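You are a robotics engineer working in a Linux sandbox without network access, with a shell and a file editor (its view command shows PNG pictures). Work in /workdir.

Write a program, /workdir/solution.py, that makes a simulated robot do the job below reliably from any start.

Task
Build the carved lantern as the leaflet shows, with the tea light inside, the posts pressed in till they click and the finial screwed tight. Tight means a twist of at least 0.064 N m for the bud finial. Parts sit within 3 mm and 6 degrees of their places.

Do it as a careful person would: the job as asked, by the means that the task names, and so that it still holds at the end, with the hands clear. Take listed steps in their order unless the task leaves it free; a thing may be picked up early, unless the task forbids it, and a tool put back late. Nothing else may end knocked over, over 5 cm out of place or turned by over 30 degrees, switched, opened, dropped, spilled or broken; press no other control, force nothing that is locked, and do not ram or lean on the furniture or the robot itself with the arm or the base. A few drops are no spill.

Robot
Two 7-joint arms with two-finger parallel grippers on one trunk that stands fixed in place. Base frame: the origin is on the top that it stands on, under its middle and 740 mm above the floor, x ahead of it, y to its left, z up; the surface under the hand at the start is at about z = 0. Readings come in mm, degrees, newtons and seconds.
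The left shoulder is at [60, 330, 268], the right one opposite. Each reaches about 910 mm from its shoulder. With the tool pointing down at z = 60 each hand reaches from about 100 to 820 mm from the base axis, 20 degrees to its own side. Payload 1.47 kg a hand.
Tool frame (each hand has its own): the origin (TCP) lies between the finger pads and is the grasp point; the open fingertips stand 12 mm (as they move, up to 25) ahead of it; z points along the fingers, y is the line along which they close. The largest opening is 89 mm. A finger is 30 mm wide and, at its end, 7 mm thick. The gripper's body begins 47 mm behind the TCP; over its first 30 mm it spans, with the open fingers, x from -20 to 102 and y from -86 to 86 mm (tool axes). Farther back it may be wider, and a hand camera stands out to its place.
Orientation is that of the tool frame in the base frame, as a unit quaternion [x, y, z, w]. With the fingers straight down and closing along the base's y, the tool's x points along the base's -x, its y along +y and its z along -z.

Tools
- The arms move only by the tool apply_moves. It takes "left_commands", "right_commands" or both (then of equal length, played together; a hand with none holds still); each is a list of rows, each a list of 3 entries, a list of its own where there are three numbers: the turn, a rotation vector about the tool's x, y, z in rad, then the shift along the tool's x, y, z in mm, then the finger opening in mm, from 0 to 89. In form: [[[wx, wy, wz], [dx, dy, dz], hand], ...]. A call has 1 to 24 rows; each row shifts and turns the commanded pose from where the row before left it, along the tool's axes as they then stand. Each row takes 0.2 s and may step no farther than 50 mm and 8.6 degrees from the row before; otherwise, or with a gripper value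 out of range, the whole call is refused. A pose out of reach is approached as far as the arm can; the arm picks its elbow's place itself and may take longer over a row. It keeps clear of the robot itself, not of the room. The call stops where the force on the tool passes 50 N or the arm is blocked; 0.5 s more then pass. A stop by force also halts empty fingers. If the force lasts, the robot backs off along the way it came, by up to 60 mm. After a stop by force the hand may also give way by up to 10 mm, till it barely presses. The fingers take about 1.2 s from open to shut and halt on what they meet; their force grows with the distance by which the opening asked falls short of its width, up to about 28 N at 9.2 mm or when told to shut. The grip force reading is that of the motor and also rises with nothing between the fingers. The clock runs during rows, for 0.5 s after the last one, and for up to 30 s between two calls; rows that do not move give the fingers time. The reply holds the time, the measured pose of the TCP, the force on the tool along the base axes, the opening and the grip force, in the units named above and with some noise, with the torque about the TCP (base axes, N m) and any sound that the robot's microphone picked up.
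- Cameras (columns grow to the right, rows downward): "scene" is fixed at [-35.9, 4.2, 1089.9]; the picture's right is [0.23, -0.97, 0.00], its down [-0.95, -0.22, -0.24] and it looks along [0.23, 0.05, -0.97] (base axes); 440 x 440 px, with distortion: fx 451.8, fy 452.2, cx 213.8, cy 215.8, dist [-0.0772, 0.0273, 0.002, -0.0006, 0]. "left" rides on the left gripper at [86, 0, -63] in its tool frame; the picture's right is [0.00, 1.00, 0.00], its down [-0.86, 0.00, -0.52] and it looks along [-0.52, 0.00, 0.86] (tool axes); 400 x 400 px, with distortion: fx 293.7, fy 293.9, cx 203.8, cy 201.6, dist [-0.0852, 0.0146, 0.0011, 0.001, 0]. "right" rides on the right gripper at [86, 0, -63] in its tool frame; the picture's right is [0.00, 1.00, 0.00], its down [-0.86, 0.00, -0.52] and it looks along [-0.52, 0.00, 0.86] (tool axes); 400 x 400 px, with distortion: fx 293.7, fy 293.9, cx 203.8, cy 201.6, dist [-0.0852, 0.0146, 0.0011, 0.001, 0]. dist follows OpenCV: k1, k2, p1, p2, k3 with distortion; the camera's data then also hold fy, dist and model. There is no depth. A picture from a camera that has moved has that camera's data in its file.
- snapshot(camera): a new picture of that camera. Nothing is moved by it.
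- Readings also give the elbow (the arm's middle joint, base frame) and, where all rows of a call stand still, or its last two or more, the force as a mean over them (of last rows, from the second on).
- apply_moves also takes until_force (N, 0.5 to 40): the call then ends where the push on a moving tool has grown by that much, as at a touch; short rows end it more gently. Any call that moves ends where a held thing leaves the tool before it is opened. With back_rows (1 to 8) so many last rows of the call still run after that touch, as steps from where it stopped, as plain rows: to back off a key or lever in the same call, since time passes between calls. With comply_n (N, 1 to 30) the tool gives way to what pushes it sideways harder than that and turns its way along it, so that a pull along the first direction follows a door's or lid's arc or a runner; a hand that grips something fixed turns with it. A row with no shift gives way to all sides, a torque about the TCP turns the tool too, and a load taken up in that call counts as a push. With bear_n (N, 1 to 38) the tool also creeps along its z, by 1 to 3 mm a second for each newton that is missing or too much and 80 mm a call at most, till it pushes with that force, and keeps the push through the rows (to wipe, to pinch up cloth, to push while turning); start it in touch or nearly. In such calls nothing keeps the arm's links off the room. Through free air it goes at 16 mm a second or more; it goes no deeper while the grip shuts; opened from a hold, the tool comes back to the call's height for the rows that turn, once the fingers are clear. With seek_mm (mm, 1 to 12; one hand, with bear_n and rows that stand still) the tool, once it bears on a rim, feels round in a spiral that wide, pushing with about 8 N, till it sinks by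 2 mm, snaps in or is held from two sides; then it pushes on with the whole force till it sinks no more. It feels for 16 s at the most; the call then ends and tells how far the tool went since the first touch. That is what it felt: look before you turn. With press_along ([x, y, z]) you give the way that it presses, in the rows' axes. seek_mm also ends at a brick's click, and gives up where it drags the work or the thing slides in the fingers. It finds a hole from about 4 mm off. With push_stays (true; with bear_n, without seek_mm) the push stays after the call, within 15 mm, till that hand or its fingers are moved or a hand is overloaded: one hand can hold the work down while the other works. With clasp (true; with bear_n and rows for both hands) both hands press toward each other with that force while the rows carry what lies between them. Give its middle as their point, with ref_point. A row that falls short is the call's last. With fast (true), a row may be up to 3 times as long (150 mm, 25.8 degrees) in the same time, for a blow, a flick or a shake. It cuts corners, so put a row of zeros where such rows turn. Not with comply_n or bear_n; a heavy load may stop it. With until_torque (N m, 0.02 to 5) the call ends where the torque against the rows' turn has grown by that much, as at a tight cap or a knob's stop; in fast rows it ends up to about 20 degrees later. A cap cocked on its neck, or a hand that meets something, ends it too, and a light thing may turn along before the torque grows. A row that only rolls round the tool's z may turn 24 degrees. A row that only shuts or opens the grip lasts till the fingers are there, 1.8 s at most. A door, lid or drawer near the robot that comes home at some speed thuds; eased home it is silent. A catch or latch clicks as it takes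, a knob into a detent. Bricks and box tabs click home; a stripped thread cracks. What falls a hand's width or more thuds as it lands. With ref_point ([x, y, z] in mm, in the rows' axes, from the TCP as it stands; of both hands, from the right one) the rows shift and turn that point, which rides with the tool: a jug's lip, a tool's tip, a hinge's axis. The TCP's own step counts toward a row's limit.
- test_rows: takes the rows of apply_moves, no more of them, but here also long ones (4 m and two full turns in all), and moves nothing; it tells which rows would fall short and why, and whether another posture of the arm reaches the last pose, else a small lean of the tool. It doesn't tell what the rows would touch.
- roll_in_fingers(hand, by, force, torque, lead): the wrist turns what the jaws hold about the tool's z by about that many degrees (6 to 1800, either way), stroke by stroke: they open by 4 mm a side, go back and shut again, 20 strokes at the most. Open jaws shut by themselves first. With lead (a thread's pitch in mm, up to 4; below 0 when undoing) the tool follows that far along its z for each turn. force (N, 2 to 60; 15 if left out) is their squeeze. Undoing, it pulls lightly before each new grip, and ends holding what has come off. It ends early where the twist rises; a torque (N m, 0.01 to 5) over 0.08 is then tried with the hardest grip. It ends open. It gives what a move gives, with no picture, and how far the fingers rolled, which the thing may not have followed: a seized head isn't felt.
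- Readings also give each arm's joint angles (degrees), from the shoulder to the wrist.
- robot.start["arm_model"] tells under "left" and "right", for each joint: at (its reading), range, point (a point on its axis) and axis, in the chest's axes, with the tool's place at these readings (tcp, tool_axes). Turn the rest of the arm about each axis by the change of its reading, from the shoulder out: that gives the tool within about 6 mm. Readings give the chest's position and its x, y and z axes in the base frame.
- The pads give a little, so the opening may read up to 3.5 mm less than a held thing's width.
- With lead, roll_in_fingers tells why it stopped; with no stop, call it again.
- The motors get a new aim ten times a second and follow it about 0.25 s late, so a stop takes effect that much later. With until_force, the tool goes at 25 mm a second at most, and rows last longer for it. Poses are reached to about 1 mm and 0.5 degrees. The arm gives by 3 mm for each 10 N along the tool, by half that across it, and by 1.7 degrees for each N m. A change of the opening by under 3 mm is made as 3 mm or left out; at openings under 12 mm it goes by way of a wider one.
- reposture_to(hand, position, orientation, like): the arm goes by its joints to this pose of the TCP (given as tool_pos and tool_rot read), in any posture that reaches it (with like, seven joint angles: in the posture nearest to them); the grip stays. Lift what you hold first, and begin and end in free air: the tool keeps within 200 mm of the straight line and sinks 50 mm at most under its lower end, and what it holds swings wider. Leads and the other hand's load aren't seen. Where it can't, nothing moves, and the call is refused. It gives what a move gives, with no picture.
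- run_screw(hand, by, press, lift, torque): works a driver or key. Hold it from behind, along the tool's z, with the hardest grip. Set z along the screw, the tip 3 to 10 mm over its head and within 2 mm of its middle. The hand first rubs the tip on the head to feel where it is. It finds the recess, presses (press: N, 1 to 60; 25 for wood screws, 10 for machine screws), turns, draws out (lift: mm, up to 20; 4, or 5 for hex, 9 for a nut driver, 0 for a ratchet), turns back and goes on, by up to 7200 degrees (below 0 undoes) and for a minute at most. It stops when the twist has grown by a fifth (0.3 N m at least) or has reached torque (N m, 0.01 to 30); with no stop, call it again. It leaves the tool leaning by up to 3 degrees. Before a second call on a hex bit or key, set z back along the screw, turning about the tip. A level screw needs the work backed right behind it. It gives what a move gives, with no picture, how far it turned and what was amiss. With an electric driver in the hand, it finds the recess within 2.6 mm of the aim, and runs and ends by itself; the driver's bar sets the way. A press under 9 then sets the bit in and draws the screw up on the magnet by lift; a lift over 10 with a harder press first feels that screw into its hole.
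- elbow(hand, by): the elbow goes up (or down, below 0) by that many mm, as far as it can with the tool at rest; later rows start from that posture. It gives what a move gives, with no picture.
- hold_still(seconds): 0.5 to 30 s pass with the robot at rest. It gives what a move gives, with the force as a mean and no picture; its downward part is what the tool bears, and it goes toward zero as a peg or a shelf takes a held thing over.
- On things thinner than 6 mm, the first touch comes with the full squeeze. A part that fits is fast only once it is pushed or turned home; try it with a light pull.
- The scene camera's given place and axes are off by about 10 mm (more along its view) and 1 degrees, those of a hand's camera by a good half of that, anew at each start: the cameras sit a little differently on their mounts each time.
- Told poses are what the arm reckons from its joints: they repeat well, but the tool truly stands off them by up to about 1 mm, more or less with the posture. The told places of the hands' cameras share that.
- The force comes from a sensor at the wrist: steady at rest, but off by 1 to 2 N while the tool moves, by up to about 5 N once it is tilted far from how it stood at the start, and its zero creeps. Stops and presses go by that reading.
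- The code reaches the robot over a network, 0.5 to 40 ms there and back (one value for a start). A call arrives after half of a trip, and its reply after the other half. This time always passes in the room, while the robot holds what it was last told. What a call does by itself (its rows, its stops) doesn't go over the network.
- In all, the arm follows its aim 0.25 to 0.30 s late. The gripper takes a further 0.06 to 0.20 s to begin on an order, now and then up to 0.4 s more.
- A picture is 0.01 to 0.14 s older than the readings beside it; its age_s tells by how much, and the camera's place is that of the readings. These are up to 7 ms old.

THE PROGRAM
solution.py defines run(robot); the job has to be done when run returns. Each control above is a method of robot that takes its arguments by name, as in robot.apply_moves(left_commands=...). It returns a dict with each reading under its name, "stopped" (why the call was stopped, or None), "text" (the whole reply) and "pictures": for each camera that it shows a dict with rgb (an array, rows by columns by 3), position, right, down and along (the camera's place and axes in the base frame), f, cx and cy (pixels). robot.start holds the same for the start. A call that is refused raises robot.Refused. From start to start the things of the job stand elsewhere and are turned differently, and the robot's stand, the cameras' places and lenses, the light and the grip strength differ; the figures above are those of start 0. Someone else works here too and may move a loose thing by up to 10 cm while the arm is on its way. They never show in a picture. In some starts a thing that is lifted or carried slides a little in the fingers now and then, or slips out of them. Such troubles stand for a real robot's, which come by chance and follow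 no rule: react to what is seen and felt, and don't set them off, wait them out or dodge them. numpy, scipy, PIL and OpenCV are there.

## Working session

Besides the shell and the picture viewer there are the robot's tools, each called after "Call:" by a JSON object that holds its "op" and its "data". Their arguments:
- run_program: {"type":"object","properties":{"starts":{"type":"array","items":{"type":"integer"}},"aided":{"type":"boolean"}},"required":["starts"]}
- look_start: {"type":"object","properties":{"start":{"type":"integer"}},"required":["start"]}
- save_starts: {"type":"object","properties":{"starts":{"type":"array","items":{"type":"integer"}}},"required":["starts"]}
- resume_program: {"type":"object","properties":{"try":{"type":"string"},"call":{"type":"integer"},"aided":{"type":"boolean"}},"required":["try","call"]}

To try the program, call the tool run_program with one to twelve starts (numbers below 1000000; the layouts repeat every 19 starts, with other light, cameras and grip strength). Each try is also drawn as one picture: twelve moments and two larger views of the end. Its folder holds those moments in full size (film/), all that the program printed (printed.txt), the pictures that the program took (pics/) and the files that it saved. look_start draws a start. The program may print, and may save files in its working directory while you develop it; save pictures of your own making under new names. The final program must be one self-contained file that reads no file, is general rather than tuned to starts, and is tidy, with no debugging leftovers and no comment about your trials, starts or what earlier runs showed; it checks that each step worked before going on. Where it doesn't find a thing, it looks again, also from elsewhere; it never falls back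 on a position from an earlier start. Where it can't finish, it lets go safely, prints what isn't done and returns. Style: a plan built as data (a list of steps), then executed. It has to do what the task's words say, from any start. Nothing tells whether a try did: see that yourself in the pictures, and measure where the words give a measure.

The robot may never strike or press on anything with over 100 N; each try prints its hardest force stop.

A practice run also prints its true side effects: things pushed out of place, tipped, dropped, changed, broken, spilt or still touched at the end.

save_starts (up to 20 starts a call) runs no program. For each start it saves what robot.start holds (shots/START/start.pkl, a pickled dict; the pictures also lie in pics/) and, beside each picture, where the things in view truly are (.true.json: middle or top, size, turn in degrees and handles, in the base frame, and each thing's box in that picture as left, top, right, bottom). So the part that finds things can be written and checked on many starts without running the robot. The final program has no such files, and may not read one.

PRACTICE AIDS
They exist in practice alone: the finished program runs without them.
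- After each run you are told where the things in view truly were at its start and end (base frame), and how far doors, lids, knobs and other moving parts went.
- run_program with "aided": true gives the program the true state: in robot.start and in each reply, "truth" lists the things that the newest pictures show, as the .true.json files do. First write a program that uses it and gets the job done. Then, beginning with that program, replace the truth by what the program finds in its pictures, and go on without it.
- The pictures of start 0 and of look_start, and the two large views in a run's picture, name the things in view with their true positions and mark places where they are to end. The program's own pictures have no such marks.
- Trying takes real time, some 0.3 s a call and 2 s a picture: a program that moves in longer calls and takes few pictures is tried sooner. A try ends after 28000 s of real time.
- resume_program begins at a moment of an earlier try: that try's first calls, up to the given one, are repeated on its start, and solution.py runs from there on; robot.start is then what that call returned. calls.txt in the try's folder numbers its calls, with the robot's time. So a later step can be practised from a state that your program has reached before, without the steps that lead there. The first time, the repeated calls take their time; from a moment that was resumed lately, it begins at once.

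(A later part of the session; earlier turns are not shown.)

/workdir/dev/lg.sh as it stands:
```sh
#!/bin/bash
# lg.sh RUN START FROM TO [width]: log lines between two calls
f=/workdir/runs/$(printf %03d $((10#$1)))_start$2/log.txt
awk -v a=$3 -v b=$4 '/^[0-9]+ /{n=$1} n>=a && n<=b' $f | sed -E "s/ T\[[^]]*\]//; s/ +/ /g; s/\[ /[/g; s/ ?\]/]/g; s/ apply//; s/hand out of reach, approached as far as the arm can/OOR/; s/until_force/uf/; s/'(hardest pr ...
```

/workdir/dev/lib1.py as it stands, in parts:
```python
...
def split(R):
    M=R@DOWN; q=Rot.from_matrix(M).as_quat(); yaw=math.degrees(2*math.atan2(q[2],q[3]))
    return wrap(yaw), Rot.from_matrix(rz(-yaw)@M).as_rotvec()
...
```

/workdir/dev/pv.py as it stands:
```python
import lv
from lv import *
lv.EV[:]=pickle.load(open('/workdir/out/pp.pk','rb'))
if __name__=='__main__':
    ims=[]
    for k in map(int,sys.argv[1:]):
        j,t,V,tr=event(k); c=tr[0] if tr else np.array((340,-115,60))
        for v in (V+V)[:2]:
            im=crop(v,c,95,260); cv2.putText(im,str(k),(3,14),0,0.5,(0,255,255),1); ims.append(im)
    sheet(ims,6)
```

```bash
cd /workdir/dev; ./lg.sh 40 12 370 446 150 | grep -v -E "astray|gathered|snap|sight|^load" | tail -60
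```

```text
389 l [128.3 187.9 361.8] y-171.4 [0. 31.05] F[0.8, -1.0, -0.1] w0.0 g22.2 J[78 -65 16 144 -17 102 90] el437 
flat [(np.float64(0.33), 211), (np.float64(0.39), 250), (np.float64(0.25), 190), (np.float64(0.27), 286)]
located post [249. 149. 33.] 90 0.84 604.35
 loc post ([249.0, 149.0, 33.0], 90) true [([250.0, 149.0, 33.0], 90)] 4 pics
plan post right 12.63 [76. 17. 0. 130. -36. 28. -84.] [-5. -7. -0. 161. -1. 45. -6.]
391 l [239.7 207.6 356.6] y-152.7 [-0.25 26.36] F[0.5, -0.7, -0.7] w0.0 g21.4 J[66 -57 0 142 -27 96 91] el471 
392 l [345.3 332.2 351.2] y-130.9 [0.11 20.47] F[0.2, -1.0, -0.3] w0.0 g21.7 J[55 -54 -22 137 -38 94 88] el480 
393 l [349.1 532.5 345.6] y-109.4 [-0.18 15.06] F[0.0, -0.1, -0.2] w0.0 g22.0 J[43 -56 -41 128 -49 97 80] el465 
394 elbow l [350.1 531. 345.9] y-109.5 [-0.23 15.21] F[-0.1, 0.0, -0.4] w0.0 g22.3 J[-23 -34 -4 132 -14 72 47] el540 {'by': 300} ['left OOR: row 1']
395 l [209. 723. 339.7] y-87.6 [0.03 9.57] F[-0.1, 0.0, -0.4] w0.0 g22.1 J[-35 -21 -26 119 -15 72 35] el558 
396 l [-58.6 804.2 334.7] y-66.2 [0.33 4.32] F[-0.9, -0.9, 0.2] w0.0 g21.8 J[-49 -3 -54 102 -3 75 12] el562 
397 l [-286.1 744.4 330.4] y-50.3 [0.1 0.05] F[0.1, -0.1, -0.2] w0.0 g22.2 J[-81 22 -62 84 19 85 -13] el531 
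398 l [-287.9 743.8 330.3] y-49.8 [0.21 0.1] F[0.1, 0.0, -0.3] w0.0 g21.9 J[-81 22 -62 84 20 86 -13] el531 
399 l [-287.8 743.9 330.2] y-49.8 [0.1 0.05] F[0.1, 0.0, -0.3] w0.0 g21.9 J[-81 22 -62 84 20 86 -13] el531 
400 repos l [-286.6 744.1 330.5] y-49.8 [0.21 0.1] F[0.0, 0.0, -0.3] w0.0 g21.8 J[-128 12 -3 85 1 83 0] el543 {like: [-130.49, 12.49, -0.0, 84.65, -0.
401 r [-22.7 -854.4 326.2] y98.8 [0.41 -3.12] F[0.2, -0.8, 0.0] w30.8 g0.0 J[-114 14 19 84 -6 86 -14] el541 
402 r [294.2 -795.4 321.7] y154.7 [0.6 -6.33] F[0.1, -0.8, -0.3] w30.8 g0.1 J[-92 15 36 85 -13 88 -30] el540 
403 r [482.5 -568.9 318.1] y-149.5 [1.13 -9.82] F[-0.2, -1.1, -0.1] w30.8 g0.0 J[-75 8 53 96 -15 85 -50] el554 
404 r [521. -262.4 314.8] y-93.7 [1.06 -12.96] F[0.2, -0.8, -0.3] w30.8 g0.0 J[-60 -2 73 104 -11 80 -71] el561 
405 r [420. 7.4 309.2] y-37.9 [1.38 -16.43] F[-0.1, -0.4, -0.2] w30.8 g0.1 J[-33 13 90 104 -30 78 -78] el554 
406 r [191.5 136. 304.9] y10.9 [1.48 -19.57] F[0.2, -0.4, -0.1] w30.8 g0.0 J[-22 17 113 113 -37 72 -89] el554 
407 r [191.5 136.3 330.5] y10.9 [1.48 -19.57] F[0.0, -0.4, -0.4] w30.8 g0.1 J[-22 18 114 109 -36 76 -90] el554 
408 repos r [190.9 136.2 329.3] y10.9 [1.58 -19.7] F[0.2, -0.8, -0.1] w30.8 g0.0 J[79 -6 4 111 -19 68 -103] el565 {like: [82.63, -6.17, -0.0, 110.67, 
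409 r [191.3 136.3 105.] y10.9 [1.35 -19.68] F[0.1, -0.6, 0.2] w30.8 g0.1 J[75 9 4 131 -33 36 -86] el549 
411 r [194. 135.9 97.5] y10.9 [1.47 -19.69] F[0.3, -0.6, 0.1] w30.8 g0.1 J[75 10 4 131 -34 35 -85] el548 
412 r [209.8 140.2 52.9] y10.9 [1.47 -19.69] F[0.3, -0.4, -0.2] w30.8 g0.1 J[78 17 -2 130 -38 28 -82] el532 {'uf': 5} 
414 r [208.8 139.8 53.2] y10.9 [1.4 -19.23] F[0.2, -0.6, -0.1] w22.0 g26.7 J[77 17 -2 130 -36 28 -83] el533 
415 r [209.2 140. 78.] y10.9 [1.4 -19.23] F[0.4, -0.5, -0.6] w22.0 g26.9 J[76 14 0 130 -34 32 -86] el540 
416 r [290.4 54.5 219.2] y-20.7 [1.46 -19.52] F[0.3, -0.3, -0.5] w22.0 g27.3 J[68 -5 0 126 -23 59 -80] el564 
417 r [362.5 -138.1 218.] y-84.4 [0.67 -19.6] F[0.1, -0.6, -0.9] w22.0 g26.4 J[56 -13 -13 131 -19 74 -44] el565 
418 r [327.4 -303.5 218.3] y-148.3 [0.27 -19.71] F[-0.1, -0.2, -0.7] w22.0 g27.0 J[38 -26 -23 139 -15 84 -9] el553 
419 r [281.6 -359.8 218.3] y-180.0 [-0. -19.7] F[0.1, -0.7, -0.8] w22.0 g27.1 J[25 -36 -26 145 -13 88 9] el534 
420 r [281.8 -359.8 441.3] y-179.9 [0.1 -19.81] F[-0.2, -0.6, -0.9] w22.0 g26.9 J[28 -30 -21 104 -8 123 8] el547 
421 repos r [281.9 -359.4 440.7] y-179.9 [-0.13 -19.45] F[0.1, -0.6, -0.6] w22.0 g26.8 J[-7 -27 1 105 -2 121 -7] el553 {like: [-4.42, -26.69, -0.0, 10
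422 r [281.7 -360.7 73.7] y-179.9 [-0.13 -19.45] F[-0.2, 0.0, -1.0] w22.0 g27.0 J[-6 -16 0 160 -2 55 -5] el564 
424 r [281. -360.5 35.3] y-179.8 [-0.15 -19.45] F[-0.3, -0.7, -1.0] w22.0 g27.0 J[-6 -8 0 162 -3 46 -4] el565 {'uf': 4} 
425 r [281. -360.6 31.6] y-179.9 [-0.13 -19.45] F[-0.4, -0.8, 0.3] w22.0 g26.9 J[-6 -7 0 162 -3 45 -4] el565 {'uf': 2} ['TOUCH']
set down [0.25 0.83 -0.64 0.1 0.15 0.14]
426 r [281. -360.6 31.5] y-179.9 [-0.13 -19.45] F[-0.1, -0.9, -0.1] w31.1 g0.0 J[-6 -7 0 162 -3 45 -4] el565 
427 r [299.5 -360.3 84.1] y-180.0 [0.23 -19.7] F[-0.2, -0.7, -0.7] w31.1 g0.1 J[-6 -14 0 156 -2 57 -4] el565 
== state 428 locate
429 r [287.8 -331.2 334.] y176.0 [0.33 -12.74] F[0.2, -0.7, -0.7] w0.0 g20.1 J[-5 -38 3 131 2 100 1] el532 
430 r [168.8 -235.2 364.7] y151.9 [-0.07 31.32] F[0.8, -0.3, 0.1] w0.0 g19.8 J[-4 -95 26 145 12 101 34] el290 
431 elbow r [169.2 -235.5 365.1] y152.1 [-0.09 31.17] F[0.0, -0.1, -0.4] w0.0 g20.4 J[91 -64 2 142 -27 116 111] el445 {'by': 300} ['right OOR: row 1']
432 r [168.9 -235.5 365.2] y152.1 [-0.06 31.07] F[0.2, -0.3, -0.4] w0.0 g20.8 J[91 -64 3 142 -27 116 111] el446 
434 r [257.3 -396.7 364.3] y164.9 [-0.22 30.74] F[0.2, 0.0, -0.4] w0.0 g20.5 J[96 -99 -6 145 -51 134 76] el274 
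435 elbow r [256.9 -396.8 364.3] y164.9 [-0.09 30.64] F[0.3, -0.4, -0.1] w0.0 g19.9 J[-1 -84 -6 154 -12 79 10] el351 {'by': 300} ['right OOR: row 1']
436 r [257.1 -396.9 365.3] y164.9 [-0.22 30.74] F[0.2, -0.5, -0.3] w0.0 g20.0 J[-1 -84 -7 154 -12 79 11] el352 
438 r [106. -493.7 364.4] y178.1 [0.06 31.47] F[0.3, -0.4, -0.2] w0.0 g20.0 J[-5 -102 -26 142 -24 106 -19] el252 
439 elbow r [106.6 -493.6 364.8] y178.1 [0.07 30.99] F[0.5, -0.5, -0.4] w0.0 g20.1 J[-104 -60 -8 142 24 105 -100] el459 {'by': 300} ['right OOR: row 1
440 r [106.4 -493.5 365.] y178.0 [0.03 30.99] F[0.3, -0.4, -0.2] w0.0 g20.3 J[-103 -60 -8 142 24 105 -100] el459 
find post [173.07 -360.49 11. -127.17 -0.23 -127.17] 0.71 0.51 0.2
flat [(np.float64(0.63), 427), (0.0, 0), (0.0, 0), (0.0, 0), (0.0, 0)]
located post [241. -360. 11.] 90 0.63 427
 loc post ([241.0, -360.0, 11.0], 90) true [([241.0, -360.0, 11.0], 90)] 3 pics
plan post right 5.43 [-5. -4. -0. 158. -1. 46. -6.] [-5. -4. -0. 158. -0. 46. -6.]
442 r [280.9 -418.6 236.2] y-180.0 [0. -8.49] F[-0.1, -0.8, -0.7] w30.8 g0.2 J[-95 -76 48 145 39 103 -71] el374 
443 elbow r [280.6 -419. 236.1] y-180.0 [0. -8.6] F[-0.3, -0.9, -0.8] w30.8 g0.0 J[-38 -43 15 149 6 80 -29] el518 {'by': 300} ['right OOR: row 1']
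444 r [315.4 -359.6 199.3] y-179.5 [0.15 -20.28] F[0.0, -0.6, -0.6] w30.8 g0.1 J[-36 -26 28 142 8 81 -15] el551 
445 r [314.8 -360.6 82.4] y-179.8 [-0.04 -20.51] F[-0.5, -0.6, -0.7] w30.8 g0.0 J[-37 -11 32 152 4 58 -10] el564 
```

```bash
cd /workdir; ls runs/040_start12/pics | grep -E "^(4[4-9][0-9])_.*png" | tr '\n' ' '; python3 - <<'E'
import cv2,glob
import numpy as np
fs=sorted(glob.glob('/workdir/runs/040_start12/pics/*.png'))
sel=[f for f in fs if 445<=int(f.split('/')[-1][:3])<=488]
sel=[sel[i] for i in (0,1,-2,-1)]
print(sel)
ims=[cv2.resize(cv2.imread(f),(450,450)) for f in sel]
cv2.imwrite('/workdir/out/a.png',np.hstack(ims))
E
```

```text
457_right.png 460_right.png 470_right.png 475_right.png 481_right.png 485_right.png 489_right.png 495_right.png 498_right.png ['/workdir/runs/040_start12/pics/457_right.png', '/workdir/runs/040_start12/pics/460_right.png', '/workdir/runs/040_start12/pics/481_right.png', '/workdir/runs/040_start12/pics/485_right.png']
```

View /workdir/out/a.png

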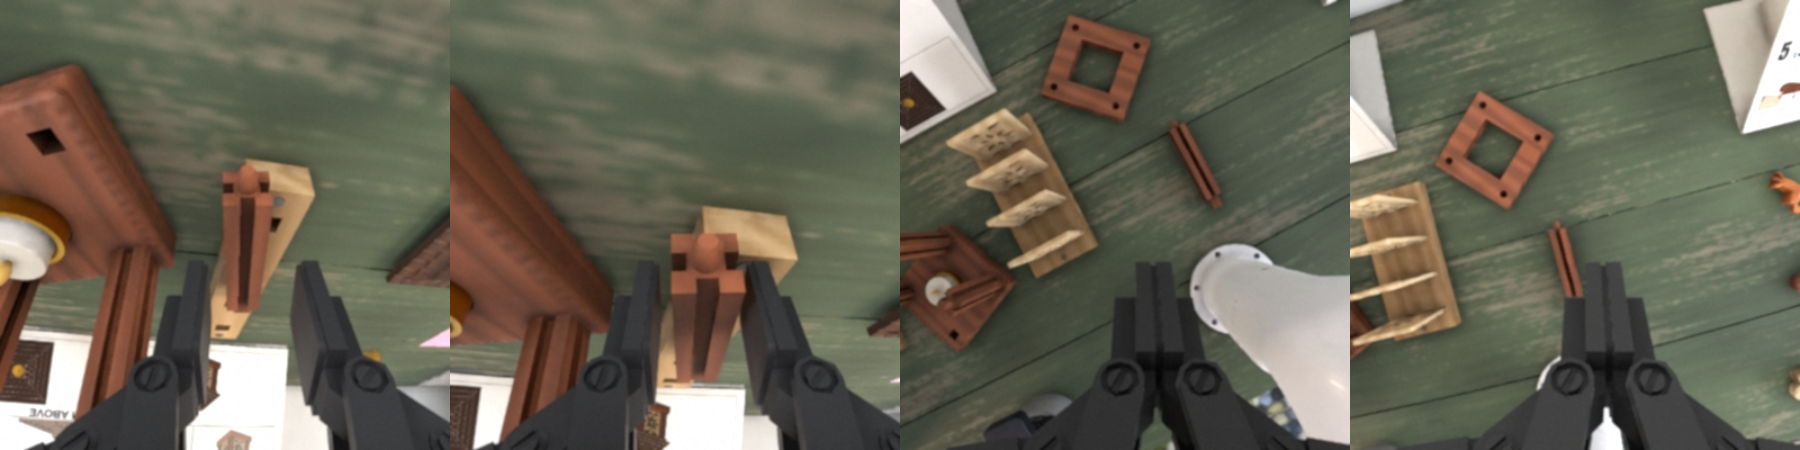

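```bash
cd /workdir; python3 - <<'E'
import cv2,glob
import numpy as np
fs=sorted(glob.glob('/workdir/runs/040_start12/pics/*.png'))
sel=[fs[i] for i in (78,80,84,85)]
print(sel)
ims=[cv2.resize(cv2.imread(f),(450,450)) for f in sel]
cv2.imwrite('/workdir/out/a.png',np.hstack(ims))
E
grep -n "^5[23][0-9]\b" runs/040_start12/calls.txt | cut -c1-120 | sed -n 1,20p
```

```text
['/workdir/runs/040_start12/pics/481_right.png', '/workdir/runs/040_start12/pics/489_right.png', '/workdir/runs/040_start12/pics/508_right.png', '/workdir/runs/040_start12/pics/513_right.png']
520:520 918.1 s reposture_to
521:521 920.4 s apply_moves
522:522 922.5 s apply_moves
523:523 924.3 s apply_moves
524:524 925.2 s apply_moves
525:525 925.3 s snapshot
526:526 927.2 s apply_moves
527:527 928.4 s elbow
528:528 929.4 s apply_moves
529:529 929.4 s snapshot
530:530 931.7 s apply_moves
531:531 933.0 s elbow
532:532 933.9 s apply_moves
533:533 934.0 s snapshot
534:534 935.9 s apply_moves
535:535 937.5 s elbow
536:536 938.5 s apply_moves
537:537 938.5 s snapshot
538:538 967.0 s apply_moves
539:539 968.3 s elbow
```

View /workdir/out/a.png

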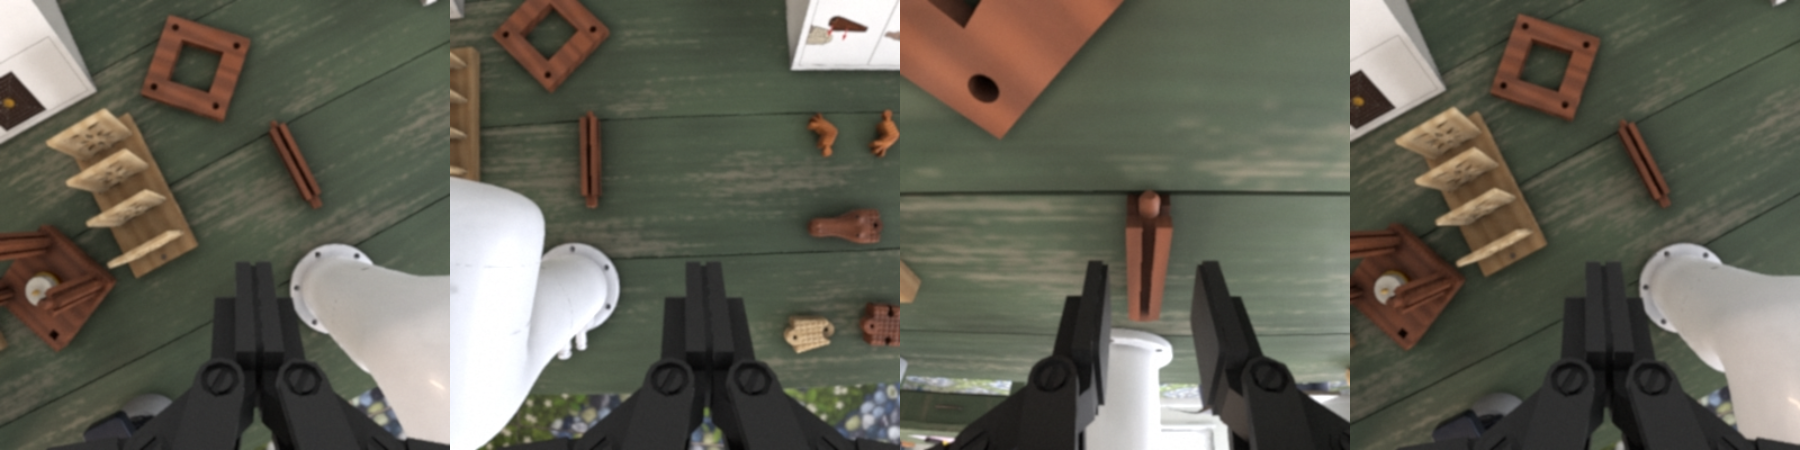

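```bash
cd /workdir; python3 - <<'E'
import cv2,glob
import numpy as np
fs=sorted(glob.glob('/workdir/runs/040_start12/pics/*.png'))
sel=[fs[i] for i in (87,88,89,90)]
print(sel)
ims=[cv2.resize(cv2.imread(f),(450,450)) for f in sel]
cv2.imwrite('/workdir/out/a.png',np.hstack(ims))
E
cd dev; ./lg.sh 40 12 490 640 120 | grep -E "^!|located|loc |plan|TOUCH" | head -20
```

```text
['/workdir/runs/040_start12/pics/521_right.png', '/workdir/runs/040_start12/pics/529_right.png', '/workdir/runs/040_start12/pics/537_right.png', '/workdir/runs/040_start12/pics/541_right.png']
 loc post None true [([-318.0, -769.0, 297.0], 92)] 25 pics
```

View /workdir/out/a.png

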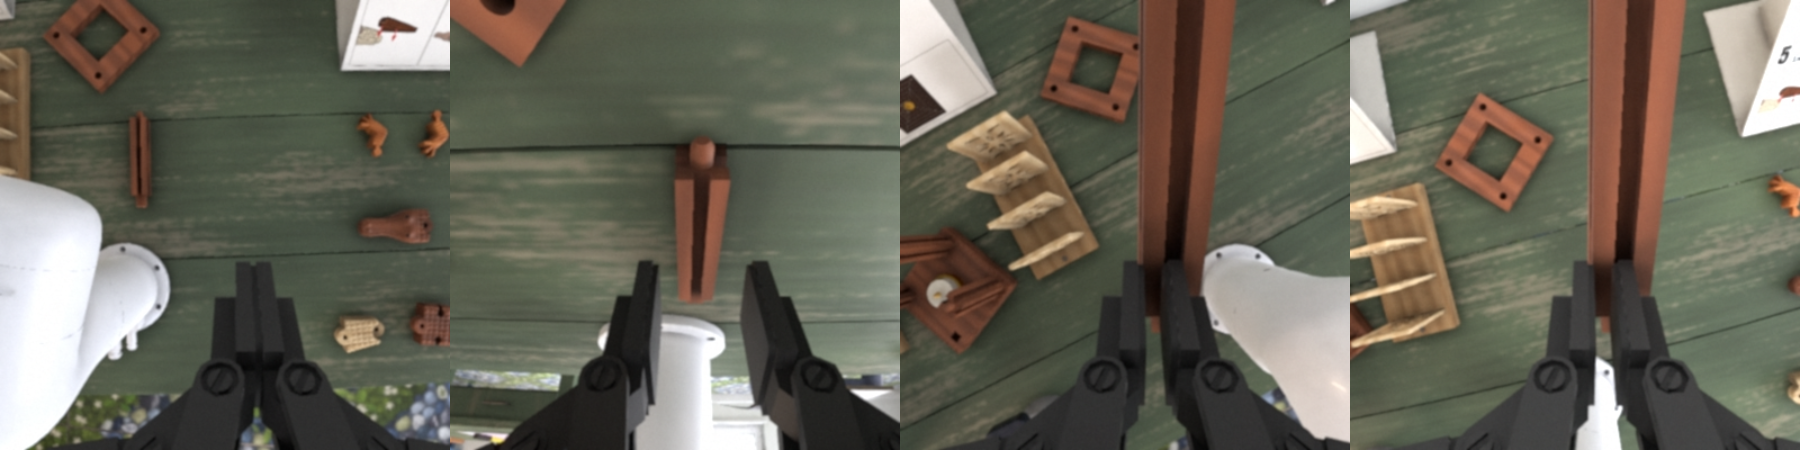

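```bash
cd /workdir/dev; ./lg.sh 40 7 540 730 150 | grep -v -E "astray|gathered|snap|^find|^flat|elbow" | awk '/^!|located|plan|loc |DROP|drop|load |set down/ {print; next} {n=$1} (n>=636 && n<=647) || (n>=700 && n<=713) {print}' | head -70
```

```text
located post [178. -449. 11.] 90 0.59 403
 loc post ([178.0, -449.0, 11.0], 90) true [([180.0, -449.0, 11.0], 90)] 3 pics
plan post right 5.56 [-40. -10. -0. 164. -4. 45. -6.] [-33. 2. 0. 152. -15. 45. -21.]
load [-0.04 0.09 0.03 -0.01 0.05 0.02] 0.86 155
set down [-0.06 -0.62 -0.3 -0.15 0.06 0.08]
located post [239. -509. 11.] 90 0.67 634
 loc post ([239.0, -509.0, 11.0], 90) true [([239.0, -509.0, 11.0], 90)] 4 pics
load [0.05 0.08 -0.01 -0.01 0.01 0.1] 0.8 109
636 r [-286.9 -743.2 329.7] y50.1 [-0.1 0.05] F[0.6, -0.2, -0.3] w31.1 g0.1 J[-82 21 -60 84 18 85 -12] el532 
637 r [-287.4 -742.8 329.9] y50.1 [0.15 0.06] F[0.4, 0.0, 0.0] w31.1 g0.0 J[-82 21 -60 84 18 85 -12] el533 
638 r [-287.3 -742.9 329.9] y50.1 [0.15 0.06] F[0.3, -0.1, -0.1] w31.1 g0.1 J[-82 21 -60 84 18 85 -12] el533 
639 repos r [-287.1 -743.5 330.5] y50.1 [-0.06 0.15] F[0.3, 0.0, -0.1] w31.1 g0.1 J[-132 12 3 85 0 83 0] el543 {like: [-129.50, 12.49, 0.0, 84.65, 0.4
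640 l [403.1 58.8 437.] y159.6 [48.57 0.2] F[-1.0, -0.3, -0.2] w22.1 g21.0 J[-58 -23 55 105 64 108 -19] el549 
641 l [399.5 -0.3 436.6] y135.8 [-0.11 -0.04] F[-1.0, 0.0, 0.0] w22.1 g20.1 J[-68 -31 81 76 32 106 -23] el524 
643 l [400. -0.1 436.2] y135.8 [0.04 -0.11] F[-0.4, 0.3, 0.1] w22.1 g21.1 J[-66 -16 95 78 16 100 -12] el548 
645 l [487.1 252.8 435.7] y170.4 [-0.23 -0.02] F[-0.7, -0.1, 0.4] w22.1 g20.8 J[-68 -15 65 88 14 99 -11] el556 
646 l [460.1 552.4 435.4] y-151.0 [0.36 -0.45] F[-0.9, 0.3, 0.0] w0.0 g16.8 J[-82 0 53 82 0 98 0] el561 ['heard: thud', 'stopped in row 8 (left hand):
! c646 s7 put the second post in: the post slipped out of the fingers
located post [458. 568. 11.] 90 0.87 729
 loc post ([458.0, 568.0, 11.0], 90) true [([458.0, 567.0, 11.0], 90)] 4 pics
load [0.07 0. 0.06 -0. 0.02 0.] 0.44 7
700 repos l [-287.2 743.8 329.5] y-50.1 [0.05 -0.1] F[-0.7, 0.3, 0.0] w21.3 g0.1 J[-127 13 -4 84 1 83 0] el542 {like: [-130.49, 12.49, -0.0, 84.65, -0
701 r [403.6 -69.9 438.1] y-163.2 [-56.58 0.17] F[1.5, 0.0, 0.0] w22.1 g20.9 J[-62 -27 53 110 73 113 -21] el544 
702 r [399.7 -0.2 437.3] y-135.8 [-0.04 -0.11] F[0.6, -0.3, -0.6] w22.1 g20.6 J[-71 -37 76 75 39 110 -27] el509 
704 r [400.4 -0.1 437.3] y-136.0 [-0.26 -0.02] F[0.6, -0.3, -0.7] w22.1 g21.0 J[-70 -11 104 78 11 99 -8] el553 
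706 r [486.2 -254.1 437.3] y-170.6 [0.12 0.1] F[0.5, 0.0, -0.9] w22.1 g21.1 J[-65 -14 63 88 12 98 -10] el558 
707 r [454.8 -560.4 436.7] y149.8 [0.05 0.25] F[0.4, -0.3, -0.4] w22.1 g20.9 J[-78 -1 48 83 0 97 0] el561 
708 r [285.6 -720. 436.3] y119.9 [-0.3 -0.17] F[0.5, -0.6, -0.4] w22.1 g21.2 J[-90 -2 29 84 1 98 -1] el562 
709 r [286.1 -719.8 436.1] y120.0 [-0.14 -0.21] F[0.5, -0.4, -0.6] w22.1 g21.2 J[-90 -2 29 84 1 98 -1] el562 
710 repos r [284.9 -720.2 437.3] y120.0 [-0.14 -0.21] F[0.7, -0.4, -0.6] w22.1 g20.9 J[-90 -1 29 84 1 98 -1] el562 {like: [-59.39, -1.49, -0.0, 83.90,
711 r [474.3 -525.2 436.7] y154.7 [0.11 0.03] F[0.4, -0.6, -0.4] w22.1 g20.9 J[-68 0 43 82 0 98 0] el561 
712 r [487.1 -213.2 436.7] y-165.7 [-0.13 -0.1] F[0.7, -0.2, -0.1] w0.0 g12.7 J[-57 -8 65 86 7 98 -5] el561 ['heard: thud', 'stopped in row 8 (right h
! c712 s7 put the second post in: the post slipped out of the fingers
located post [474. -142. 11.] 90 0.8 660.0
 loc post ([474.0, -142.0, 11.0], 90) true [([474.0, -142.0, 11.0], 90)] 4 pics
```

```bash
cd /workdir/dev; ./lg.sh 40 7 615 636 150 | grep -v -E "astray|gathered|snap|^find|^flat|elbow"; grep -c . ../runs/040_start7/log.txt; grep -E "w22\.[0-9] g" ../runs/040_start7/log.txt | sed -E 's/.*(w22\.[0-9] g[0-9]+).*/\1/' | sort | uniq -c | sort -rn | head -5; grep -i -E "slip|slid" ../runs/040_start7/printed.txt | head
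```

```text
615 r [400.5 53.8 387.1] y89.8 [0.32 -0.16] F[0.4, 0.1, -0.5] w22.1 g20.8 J[4 13 52 80 -10 92 146] el546 
616 r [400.4 53.8 386.7] y89.8 [0.32 -0.16] F[0.5, 0.0, -0.5] w22.1 g20.7 J[4 13 52 80 -10 92 146] el546 
617 repos r [399.9 54.9 387.3] y90.1 [-0. -0.16] F[0.4, 0.1, -0.7] w22.1 g20.8 J[47 9 1 80 0 91 138] el550 {like: [48.49, 8.50, 0.0, 80.49, 0.14, 90.8
618 r [400. 54.6 377.1] y90.1 [-0. -0.16] F[0.3, 0.2, -0.4] w22.1 g20.7 J[47 8 1 83 0 89 138] el551 
load [0.05 0.08 -0.01 -0.01 0.01 0.1] 0.8 109
620 l [-21.4 826.2 336.1] y-76.6 [18.5 -0.05] F[-0.6, 0.7, 0.3] w42.0 g0.1 J[-111 5 4 95 18 82 -7] el556 
621 l [257.3 746.3 342.2] y-107.2 [39.73 -0.09] F[-0.4, 0.4, 0.7] w42.0 g0.1 J[-95 -2 11 108 39 86 -18] el563 
622 l [422.1 535.5 350.1] y-137.8 [60.76 -0.04] F[-0.2, 0.4, 0.8] w42.0 g0.1 J[-79 -8 18 121 58 95 -30] el565 
623 l [432.4 295.5 357.5] y-168.9 [82.03 0.19] F[-0.7, 0.4, 0.1] w42.0 g0.0 J[-66 -12 28 134 72 110 -40] el564 
624 l [399.2 216.2 359.6] y179.8 [89.84 0.25] F[-1.4, -0.2, 0.4] w42.0 g0.1 J[-62 -13 34 139 76 116 -44] el563 
625 l [399.5 216.9 359.4] y179.8 [89.84 0.25] F[-1.4, 0.1, 0.5] w42.0 g0.1 J[-62 -13 34 139 76 116 -44] el563 
626 l [400. 141.1 360.5] y-179.8 [90.32 -0.38] F[-0.9, 0.2, 0.5] w42.0 g0.1 J[-56 -20 40 144 89 112 -40] el557 
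627 l [400. 106.3 360.3] y-179.8 [90.4 -0.26] F[-1.0, -0.1, 0.2] w42.0 g0.2 J[-52 -23 42 146 94 109 -39] el553 {'uf': 4} 
628 l [400. 106.4 359.9] y179.8 [90.16 0.26] F[-0.8, 0.2, 0.6] w22.1 g20.5 J[-52 -23 42 146 94 109 -39] el553 
629 r [399.8 54.3 376.2] y90.1 [-0.08 -0.24] F[0.5, 0.0, 0.0] w31.1 g0.0 J[47 8 1 83 0 89 138] el551 
630 r [399.8 53.9 456.7] y90.1 [-0.16 -0.32] F[0.2, -0.3, 0.0] w31.1 g0.1 J[47 15 2 60 0 105 139] el538 
631 r [520.6 -170.1 434.3] y83.2 [0.17 -0.15] F[0.4, -0.3, 0.0] w31.1 g0.1 J[27 6 -9 75 1 99 115] el553 
632 r [520. -481.8 409.9] y75.3 [0.2 -0.3] F[0.3, 0.0, -0.4] w31.1 g0.1 J[6 4 -26 82 2 94 85] el556 
633 r [386.8 -744.4 386.4] y67.7 [0.1 -0.06] F[-0.1, 0.0, 0.1] w31.1 g0.0 J[-20 15 -39 76 9 93 54] el541 
634 r [92.3 -861.5 360.9] y59.7 [-0.17 -0.3] F[0.6, 0.1, 0.3] w31.1 g0.2 J[-45 17 -52 80 14 89 25] el538 
635 r [-219.7 -788.8 335.6] y52.0 [-0.41 0.2] F[0.7, -0.2, -0.4] w31.1 g0.1 J[-74 20 -59 84 17 85 -5] el535 
636 r [-286.9 -743.2 329.7] y50.1 [-0.1 0.05] F[0.6, -0.2, -0.3] w31.1 g0.1 J[-82 21 -60 84 18 85 -12] el532 
1089
     57 w22.1 g20
     40 w22.1 g21
! c233 s3 get the finial ready: the finial slipped out of the fingers
! c325 s4 put the first post in : the post slipped out of the fingers
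! c485 s7 put the second post in: the post slipped out of the fingers
! c646 s7 put the second post in: the post slipped out of the fingers
! c712 s7 put the second post in: the post slipped out of the fingers
```

```bash
cd /workdir/dev; cat ls.py; cat p5.py; cat full.py | head -120; for s in 3 5 7 14 17; do grep -n "== state" ../runs/040_start$s/log.txt | tail -2; done; ls ../runs/040_start3
```

```text
from sim import *
exec(open('/workdir/dev/rec.py').read())
def state(run,start,call):
    f=Fake(0); f._last={}; j=Job(f); load_state(f,j,f'{int(run):03d}_start{start}',call); return j
def why(j,t,F,rough=False):
  print(t.name,coords(t.pose).round())
  for h in j.hands:
   for g in F.grips+F.spare:
    for f in t.alike(t.pose):
        T=f@g.pose; s=j.strain(h,T,g.opening)
        if s<1e9:
            so=j.solids(t); pts=carry(T,hand_points(round(g.opening)))
            print(h.side[0],np.round(twist_and_swing(T)[0]),twist_and_swing(T)[1][:2].round(),h.posture(T).joints[4:].round(),round(s,1),'hand',round(j.room(pts,so)),'arm',round(j.room(h.arm(T),so)),'sq',round(j.squeeze(h,T,g.opening,so),1))
def scen(j):
    for b in j.scenery:
        from scipy.optimize import linprog
        r=[[linprog(s*np.eye(3)[k],A_ub=b[:,:3],b_ub=-b[:,3],bounds=(None,None)).x[k] for s in (1,-1)] for k in range(3)]
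        print(np.round(r).astype(int).tolist())
from pv import *
for k in list(map(int,sys.argv[1:])) or (0,1,2,3,4,5,8,9,10,11,15,16,22,23,24,25,26,27,28):
    j,t,V,tr=event(k); t.pose=pickle.load(open(f'/tmp/fit{k}.pk','rb')); F=POST_FITTING if t.name=='post' else PANEL_FITTING; t0=time.time(); s=''
    for mode in (0,1):
        so=j.solids(t,*[o for o in j.things if mode and o.racked and o.name==t.name])
        for name,G in (('g',F.grips),('u',F.under),('r',F.rough)):
            c=[j.approach(h,t,t.pose@e,g.pose,g.opening,so)[0] for h in j.hands for g in G for e in (t.ends if name=='u' else t.ends[:1])]
            s+=f' {name}{sum(np.isfinite(c)):3d}/{min(c):5.1f}'
        s+=' |'
    print(f'{k:2d}',t.name[:4],s,f'{time.time()-t0:.0f}s',flush=True)
import sys as _sys, time as _time, traceback as _tb
ATTEMPTS=4; RESUME=None; DROPS=None; SEED=0; TOPPLE=False
#RESUME
def rev_over(self, thing, fitting):
    """Take an upturned thing by its underside, and pass it to the other hand."""
    if not self.busy.load:
        solids = self.solids(thing)
        options = [(*self.approach(hand, thing, thing.pose, grip.pose, grip.opening, solids), hand, grip)
                   for hand in self.hands for grip in fitting.under]
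        cost, start, hand, grip = min(options, key=lambda option: option[0])
        if cost == math.inf:
            raise NoWay(f"there is no way to take the {thing.name}")
        self.use(hand)
        thing.pose = start
        self.take(hand, thing, grip)
    giver, taker, grip = self.busy, self.other(self.busy), fitting.grips[0]
    goals = [frame @ inv(giver.held) for frame in thing.alike(pose(PASSING, (-90 * giver.sign, 0, 0)))]
    giver.go(min(goals, key=giver.bent), HIGH + giver.hang)
    self.sight_load(giver, giver.look())
    fingers = moved(finger_shape(giver.width), giver.tool).solids
    goals = [frame @ grip.pose for frame in thing.alike(giver.tool @ giver.held)]
    goal = min(goals, key=lambda goal: taker.bent(goal) - 30 * clearance(carry(goal, hand_points(grip.opening)), fingers, 8.0))
    taker.opening = grip.opening
    taker.go(goal @ at(z=-110), HIGH)
    taker.line(goal @ at(z=-35))
    taker.ease(goal, 4)
    taker.grip(0)
    if abs(taker.width - grip.width) > grip.leeway:
        taker.grip(grip.opening)
        taker.line(goal @ at(z=-110))
        raise Blocked(f"the {taker.side} hand did not get hold of the {thing.name}")
    taker.load, taker.hold, taker.held = thing, grip, inv(taker.tool) @ goal @ inv(grip.pose)
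    giver.load, self.busy = None, taker
    giver.grip(giver.hold.opening)
    giver.line(giver.aim @ at(z=-80))
    self.park(giver)
    taker.go(tool_at(PASSING, taker.outward(PASSING)), HIGH + taker.hang)

def run(robot):
    robot=Recorder(robot); job=Job(robot); L,R=job.hands; robot.hands={'left':L,'right':R}
    plan=make_plan(job); first=0; out=_sys.stdout; _sys.stdout=robot._log; t0=_time.time()
    def say(*a): print(*a,file=out); print(*a)
    if RESUME: load_state(robot,job,*RESUME[:2]); first=RESUME[2]
    rec=job.recover
    def recover(trouble):
        say(f'! c{robot._n} {robot.tag}: {trouble}'); rec(trouble)
    job.recover=recover
    if DROPS:
        rng=np.random.default_rng(int(abs(robot.start['left_tool_pos'][0]*10)+abs(robot.start['right_tool_pos'][1]*10))+SEED)
        budget=dict(DROPS); seen=set(); trav=job.travel; play=Hand.play; count={}
        def travel(hand,goal):
            t=hand.load
            if t and budget.get(t.name,0)>0 and not (t.rack and (t in seen or seen.add(t) or rng.uniform()>0.65)):
                n=len(hand.across(goal,goal[2,3] if goal[2,3]>200 else 230))+(goal[2,3]<160)*3; count[hand]=int(n*rng.uniform(0.35,1.0))
            try: trav(hand,goal)
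            finally: count.pop(hand,None)
        def dropping(hand,poses,**o):
            if hand in count:
                k=count[hand]; count[hand]-=len(poses)
                if k<len(poses):
                    count.pop(hand); budget[hand.load.name]-=1; k=max(k-1,0); poses=poses[:k+3]; rows=hand.rows(poses)[:24]
                    for r in rows[k:]: r[2]=min(89.0,hand.width+10)
                    hand.call('apply_moves',**{hand.side+'_commands':rows}); hand.aim=hand.tool
                    say(f'  drop {hand.load.name} at',poses[min(k+1,len(poses)-1)][:3,3].round()); hand.call('hold_still',seconds=1.0)
                    return play(hand,[hand.aim]*6)
            return play(hand,poses,**o)
        job.travel=travel; Hand.play=dropping
    loc=job.locate
    def locate(t,spot=None):
        k0=robot._k; _pickle.dump((job.things.index(t),spot,k0),open(f'loc_{robot._n}.pk','wb')); save_state(robot,job,'locate')
        try: loc(t,spot)
        finally:
            tr=[(q['centre'],q['tilt']) for q in robot.truth or [] if t.name.split()[-1] in q['name'] and 'leaflet' not in q['name']]
            say('  loc',t.name,'None' if t.pose is None else (carry(t.pose,(0,0,t.shape.edges[:,2].max()/2)).round().tolist(),round(lean_of(t.pose))),'true',tr[-1:] if not t.rack else sorted([q for q in tr if q[1]>3 or min(abs(q[0][2]-z) for z in (78,79,73.5,57))>2.5],key=lambda q:0 if t.pose is None else norm(q[0]-t.pose[:3,3]))[:2],robot._k-k0,'pics')
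    job.locate=locate
    def topple(t,F,lean):
        for k in range(3):
            try:
                if lean>100: rev_over(job,t,Fitting([F.under[0]],[],None,under=F.grips))
                else:
                    m=job.plan_aside(t,F.grips); job.use(m.hand); t.pose=m.start; job.take(m.hand,t,m.grip)
                break
            except Failed as e: job.recover(e)
        h=job.busy; so=job.solids(t); opts=[]
        for p in job.stops(t,t.rests[:1])[::1 if not t.symmetry else 3]:
            for yaw in range(0,360,45):
                for up in (8,30,55):
                    f=at(*p[:2,3],0,yaw)@pitched(lean); f=at(z=up-carry(f,t.shape.edges[:,:3])[:,2].min())@f
                    T=f@h.hold.pose; c=h.bent(T)/50+up/10 if h.can_hold(T) and min(h.outline(T)[:,2].min(),h.arm(T)[:,2].min())>6 else 1e9
                    if c<1e8: opts.append((c+job.squeeze(h,T,h.hold.opening,so)+job.crowding(t,f),T))
        c,T=min([o for o in opts if o[0]<1e8],key=lambda o:o[0]); job.travel(h,T); h.load=None; h.grip(h.hold.opening+10); h.call('hold_still',seconds=1.0); h.line(h.raised(h.aim,h.aim[2,3]+60))
        say(f'  toppled {t.name} {lean} c{robot._n}',T[:3,3].round()); job.locate(t,T[:2,3])
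    mode=int(abs(robot.start['left_tool_pos'][0]*10)+abs(robot.start['right_tool_pos'][1]*10))%4
    try:
        for n,step in list(enumerate(plan))[first:]:
            if DROPS and ('post' in DROPS or 'panel' in DROPS) and 'top frame' in step.text: break
            robot.tag=f's{n} '+step.text[:22]; print('=====',n,step.text)
            if TOPPLE:
                try:
                    if 'roof' in step.text and mode in (0,1,2): topple(job.roof,ROOF_FITTING,170)
                    if 'tea light' in step.text and mode in (1,3): topple(job.light,LIGHT_FITTING,170 if mode==1 else 75)
                except (Failed,ValueError) as e: say('TOPPLE FAILED',robot._n,e)
            try: carry_out(job,step)
            except Failed as e:
                if not ((DROPS or TOPPLE) and ('tea light' in step.text or 'ready' in step.text)): raise
                say('SKIPPED',step.text,e); job.withdraw()
            job.busy.play([job.busy.aim]); save_state(robot,job,f'next {n+1}')
        say('BUILT',robot._n,'calls',round(_time.time()-t0),'s')
    except (Failed,robot.Refused) as e: say(f'STOPPED c{robot._n} {robot.tag}: {e}')
    except Exception: say(_tb.format_exc()[-900:])
    try: job.withdraw()
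    finally: _sys.stdout=out; robot._log.flush()
669:== state 457 next 15
692:== state 472 locate
945:== state 644 next 17
967:== state 658 locate
954:== state 649 locate
1032:== state 715 locate
462:== state 319 next 7
500:== state 349 locate
766:== state 548 next 15
804:== state 578 locate
calls.txt
film
film.png
loc_223.pk
loc_283.pk
loc_472.pk
log.txt
pics
printed.txt
shots.pk
solution.py
state_115.pk
state_154.pk
state_181.pk
state_207.pk
state_223.pk
state_262.pk
state_268.pk
state_269.pk
state_283.pk
state_363.pk
state_369.pk
state_370.pk
state_406.pk
state_412.pk
state_413.pk
state_451.pk
state_457.pk
state_472.pk
```

```bash
cd /workdir; cat src/a_head.py | sed -n 15,125p; sed -n 1,189p src/b_shapes.py
```

```text
from scipy.spatial.transform import Rotation


class Failed(Exception):
    """A step did not work."""


class NoWay(Failed):
    """Neither hand has the room or the reach for something."""


class Short(Failed):
    """An arm fell short of where it was sent."""


class Blocked(Failed):
    """An arm has met something on its way."""


class Moved(Failed):
    """A thing is not where it was last seen."""

    def __init__(self, thing):
        super().__init__(f"the {thing.name} is not where it was")
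        self.thing = thing


class Slipped(Failed):
    """A thing has left the fingers."""

    def __init__(self, thing):
        super().__init__(f"the {thing.name} slipped out of the fingers")


# ---------------------------------------------------------------- poses

def pose(position=(0, 0, 0), turn=(0, 0, 0)):
    """The pose with that position and rotation vector."""
    out = np.eye(4)
    out[:3, :3] = Rotation.from_rotvec(np.array(turn, float), degrees=True).as_matrix()
    out[:3, 3] = position
    return out


def poses_of(values):
    """The poses for an array of positions and rotation vectors, six numbers each."""
    rows = np.reshape(values, (-1, 6))
    out = np.tile(np.eye(4), (len(rows), 1, 1))
    out[:, :3, :3], out[:, :3, 3] = Rotation.from_rotvec(rows[:, 3:], degrees=True).as_matrix(), rows[:, :3]
    return out.reshape(*values.shape[:-1], 4, 4)


def at(x=0.0, y=0.0, z=0.0, yaw=0.0):
    return pose((x, y, z), (0, 0, yaw))


def pitched(angle):
    return pose(turn=(0, angle, 0))


def placed(frame, position):
    """The same orientation at another position."""
    out = frame.copy()
    out[:3, 3] = position
    return out


def along(position, y, z):
    """The pose with that position and those axes."""
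    return np.vstack([np.c_[np.cross(y, z), y, z, position], (0, 0, 0, 1)])


def carry(frame, points):
    return np.asarray(points, float) @ frame[:3, :3].T + frame[:3, 3]


def coords(frame):
    """Position and rotation vector of a pose, as six numbers."""
    return np.r_[frame[:3, 3], Rotation.from_matrix(frame[:3, :3]).as_rotvec(degrees=True)]


def yaw_of(frame):
    return math.degrees(math.atan2(frame[1, 0], frame[0, 0]))


def lean_of(frame):
    return math.degrees(math.acos(np.clip(frame[2, 2], -1, 1)))


def wrap(angle, period=360.0):
    return (angle + period / 2) % period - period / 2


def unit(vectors):
    return vectors / np.maximum(np.linalg.norm(vectors, axis=-1, keepdims=True), 1e-9)


def steps(limit, step):
    """Evenly spaced values from -limit to limit."""
    count = int(round(limit / step))
    return np.arange(-count, count + 1) * step


inv = np.linalg.inv
norm = np.linalg.norm
DOWN = pitched(180)


# ---------------------------------------------------------------- shapes of the parts

# edges: rows of point, tangent, the two faces' normals and a flag for a sharp crease.
# solids: convex bodies, each as rows of plane equations.
Shape = namedtuple("Shape", "edges solids")


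def joined(*shapes):
    return Shape(np.vstack([s.edges for s in shapes]), [b for s in shapes for b in s.solids])


def moved(shape, frame):
    turn = frame[:3, :3].T
    e = shape.edges
    edges = np.c_[carry(frame, e[:, :3]), e[:, 3:6] @ turn, e[:, 6:9] @ turn, e[:, 9:12] @ turn, e[:, 12]]
    back = inv(frame)
    return Shape(edges, [planes @ back for planes in shape.solids])


def fourfold(shape):
    return joined(*[moved(shape, at(yaw=90 * k)) for k in range(4)])


def solid(points):
    """A convex body that hides what is behind it and has no edges of its own."""
    planes = ConvexHull(np.reshape(points, (-1, 3))).equations
    return Shape(np.zeros((0, 13)), [np.unique(planes.round(5), axis=0)])


def block(xs, ys, zs):
    return solid(list(itertools.product(xs, ys, zs)))


def clearance(points, solids, limit=25.0):
    """The least distance, up to the limit, from the points to the solids; below 0 inside one of them."""
    least, low, high = limit, points.min(axis=0), points.max(axis=0)
    for planes in solids:
        gaps = np.minimum(planes[:, :3] * low, planes[:, :3] * high).sum(axis=1) + planes[:, 3]
        if gaps.max() < least:
            side = planes[gaps.argmax()]
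            near = points[points @ side[:3] + side[3] < least]
            least = (planes[:, :3] @ near.T + planes[:, 3:]).max(axis=0).min(initial=least)
    return least


def edge_samples(start, end, first, second, spacing):
    count = max(1, int(round(norm(end - start) / spacing)))
    shares = (np.arange(count)[:, None] + 0.5) / count
    tail = np.r_[unit(end - start), first, second, first @ second < 0.6]
    return np.c_[start + shares * (end - start), np.tile(tail, (count, 1))]


def loft(rings, spacing=4.0, convex=True):
    """The body through anticlockwise rings of corners, listed from the bottom up."""
    rings = np.array(rings, float)
    ahead = np.roll(rings, -1, axis=1)
    faces = unit(np.cross(ahead[1:] - rings[:-1], rings[1:] - ahead[:-1]))
    cap = np.tile([0.0, 0.0, 1.0], (1, rings.shape[1], 1))
    layers = np.concatenate([-cap, faces, cap])
    edges = []
    for k, i in np.ndindex(rings.shape[:2]):
        edges.append(edge_samples(rings[k, i], ahead[k, i], layers[k, i], layers[k + 1, i], spacing))
        if k + 1 < len(rings):
            edges.append(edge_samples(rings[k, i], rings[k + 1, i], faces[k, i - 1], faces[k, i], spacing))
    return Shape(np.vstack(edges), solid(rings).solids if convex else [])


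def oblong(half_x, half_y, z):
    return [(half_x, half_y, z), (-half_x, half_y, z), (-half_x, -half_y, z), (half_x, -half_y, z)]


def circle(radius, z, count=24):
    turns = np.arange(count) * 2 * np.pi / count
    return np.c_[radius * np.cos(turns), radius * np.sin(turns), np.full(count, z)]


def squared(*profile, spacing=4.0):
    return loft([oblong(half, half, z) for half, z in profile], spacing)


def turned(*profile, count=24):
    return loft([circle(radius, z, count) for radius, z in profile], 2.5)


def opening(ring, spacing=2.5):
    """The rim of a hole in a level face."""
    ring = np.array(ring, float)
    up = np.array([0.0, 0.0, 1.0])
    edges = [edge_samples(a, b, up, unit(np.cross(up, b - a)), spacing)
             for a, b in zip(ring, np.roll(ring, -1, axis=0))]
    return Shape(np.vstack(edges), [])


PITCH = 46.0            # from the lantern's middle to a post's axis, along either side
BASE_TOP = 26.0
TENON = 16.0
SHOULDER = 124.0        # above a post's foot
POST_LENGTH = 135.0
PANEL_HEIGHT = 106.0
FRAME_TOP = 14.0
FINIAL_LENGTH = 45.0
SPIGOT = 7.5
NECK_FOOT, NECK_TOP, STUD_TOP = 45.0, 65.5, 77.0
POST_FOOT, PANEL_FOOT = 6.0, 4.0        # in their racks
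RACK_SLOTS = (-78.0, -26.0, 26.0, 78.0)


def post_shape():
    corner = [(11, 3.5), (11, 11), (3.5, 11), (3.5, 6), (-3.5, 6)]
    outline = np.vstack([carry(at(yaw=90 * k), [(x, y, 0) for x, y in corner]) for k in range(4)])
    body = loft([outline + (0, 0, TENON), outline + (0, 0, SHOULDER)], convex=False)
    level = np.abs(body.edges[:, 5]) < 0.5
    outer = np.abs(body.edges[:, :2]).max(axis=1) > 10
    ends = loft([outline + (0, 0, TENON), outline + (0, 0, SHOULDER)], 1.8, convex=False).edges
    tenon = squared((6, 0), (6, TENON), spacing=2.5).edges
    edges = np.vstack([body.edges[outer & ~level], ends[np.abs(ends[:, 5]) < 0.5], tenon[tenon[:, 2] < TENON - 0.5]])
    return joined(Shape(edges, []), fourfold(block((3.5, 11), (3.5, 11), (TENON, SHOULDER))),
                  block((-6, 6), (-6, 6), (0, SHOULDER)),
                  turned((5, SHOULDER), (5, POST_LENGTH - 4), (3.3, POST_LENGTH), count=16))


def panel_shape():
    """Its faces look along x."""
    top = PANEL_HEIGHT
    rings = [oblong(3, half, z) for half, z in ((36, 0), (39, 3), (39, top - 3), (36, top))]
    coarse, fine = loft(rings, 3.5), loft(rings, 0.8).edges
    return joined(coarse, Shape(fine[np.abs(fine[:, 3]) > 0.9], []))


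MORTISES = fourfold(moved(opening(oblong(6.15, 6.15, BASE_TOP), 1.8), at(PITCH, PITCH)))
BASE = joined(squared((65, 0), (65, 23), (62, BASE_TOP), spacing=7), MORTISES)
FRAME = joined(loft([oblong(61, 61, 0), oblong(61, 61, FRAME_TOP)], convex=False),
               opening(oblong(31.5, 31.5, FRAME_TOP)), fourfold(block((31.5, 61), (-61, 61), (0, FRAME_TOP))),
               fourfold(moved(opening(circle(5.3, FRAME_TOP, 16)), at(PITCH, PITCH))))
STUD = turned((3, NECK_TOP), (3, STUD_TOP - 1.5), (2, STUD_TOP), count=16)
ROOF = joined(squared((30.5, 0), (30.5, SPIGOT)), squared((71.3, SPIGOT), (71.3, 13)),
              solid([oblong(62, 62, 13), oblong(12, 12, NECK_FOOT - 2)]),
              turned((11.8, NECK_FOOT), (11.8, NECK_TOP)), STUD)
CUP = joined(turned((24, 0), (24, 18), count=36), opening(circle(19.7, 18, 36)))
LIGHT = joined(turned((19, 0), (19, 20), count=36), turned((2, 20), (3.5, 26), (0.5, 37), count=12))
FINIAL = joined(turned((12, 0), (12, 14)),
                turned((12.8, 14), (14.5, 19), (14.5, 25), (12, 32), (7.9, 38), (0.5, FINIAL_LENGTH)))
POST = post_shape()
PANEL = panel_shape()
POST_RACK = loft([oblong(104, 18, 0), oblong(104, 18, 22)])
PANEL_RACK = loft([oblong(104, 47, 0), oblong(104, 47, 18)])


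def fingertip(width):
    """How far the fingertips stand ahead of the tool's origin at that opening."""
    return float(np.interp(width, (0, 22, 38, 50, 70, 89), (24.7, 25.3, 24.4, 22.8, 18.4, 12.3)))


def finger_shape(width):
    """What the fingers hide. Nothing shows well through a narrow gap between them."""
    tip, half = fingertip(width), width / 2
    finger = joined(block((-16, 16), (half - 0.3 if width > 10 else -1, half + 10), (tip - 62, tip + 1)),
                    block((-19, 19), (half + 5, half + 34), (-60, tip - 30)))
    return joined(finger, moved(finger, at(yaw=180)))


def cloud(xs, ys, zs, spacing=9.0):
    """Points on the surface of a box."""
    axes = [np.linspace(low, high, 1 + math.ceil(abs(high - low) / spacing)) for low, high in (xs, ys, zs)]
    points = np.array(list(itertools.product(*axes)))
    return points[((points == points.min(axis=0)) | (points == points.max(axis=0))).any(axis=1)]


# The wrist's centre lies this far behind the tool's origin and this far off its axis.
WRIST_BACK, WRIST_ASIDE = 247.0, 76.0
WRIST = np.vstack([circle(50, y, 16)[:, (0, 2, 1)] for y in steps(80, 16)]
                  + [cloud((-116, -40), (-44, 44), (-45, 50), 18)])
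SLEEVE = np.vstack([circle(50, -z, 12) for z in range(60, 350, 30)])
PALM = np.vstack([circle(39, -z, 20) for z in range(77, 200, 15)]
                 + [cloud((66, 102), (-16, 16), (-82, -47)), cloud((-20, 20), (-38, 38), (-77, -47)),
                    cloud((-56, -38), (-16, 16), (-140, -80))])


@functools.cache
def hand_points(width):
    """Points on the outside of the hand, in the tool frame."""
    tip, half = fingertip(width), width / 2
    finger = np.vstack([cloud((-15, 15), (half, half + 8), (tip - 40, tip)),
                        cloud((-8, 8), (half + 8, half + 13), (tip - 40, tip - 14)),
                        cloud((-19, 19), (half + 4, half + 18), (-77, tip - 38)),
                        cloud((-11, 11), (half + 18, half + 28), (tip - 52, tip - 44)),
                        cloud((-13, 13), (half + 18, 58.5 + 0.6 * half), (-77, tip - 52))])
    return np.vstack([finger, finger * (1, -1, 1), PALM])
```

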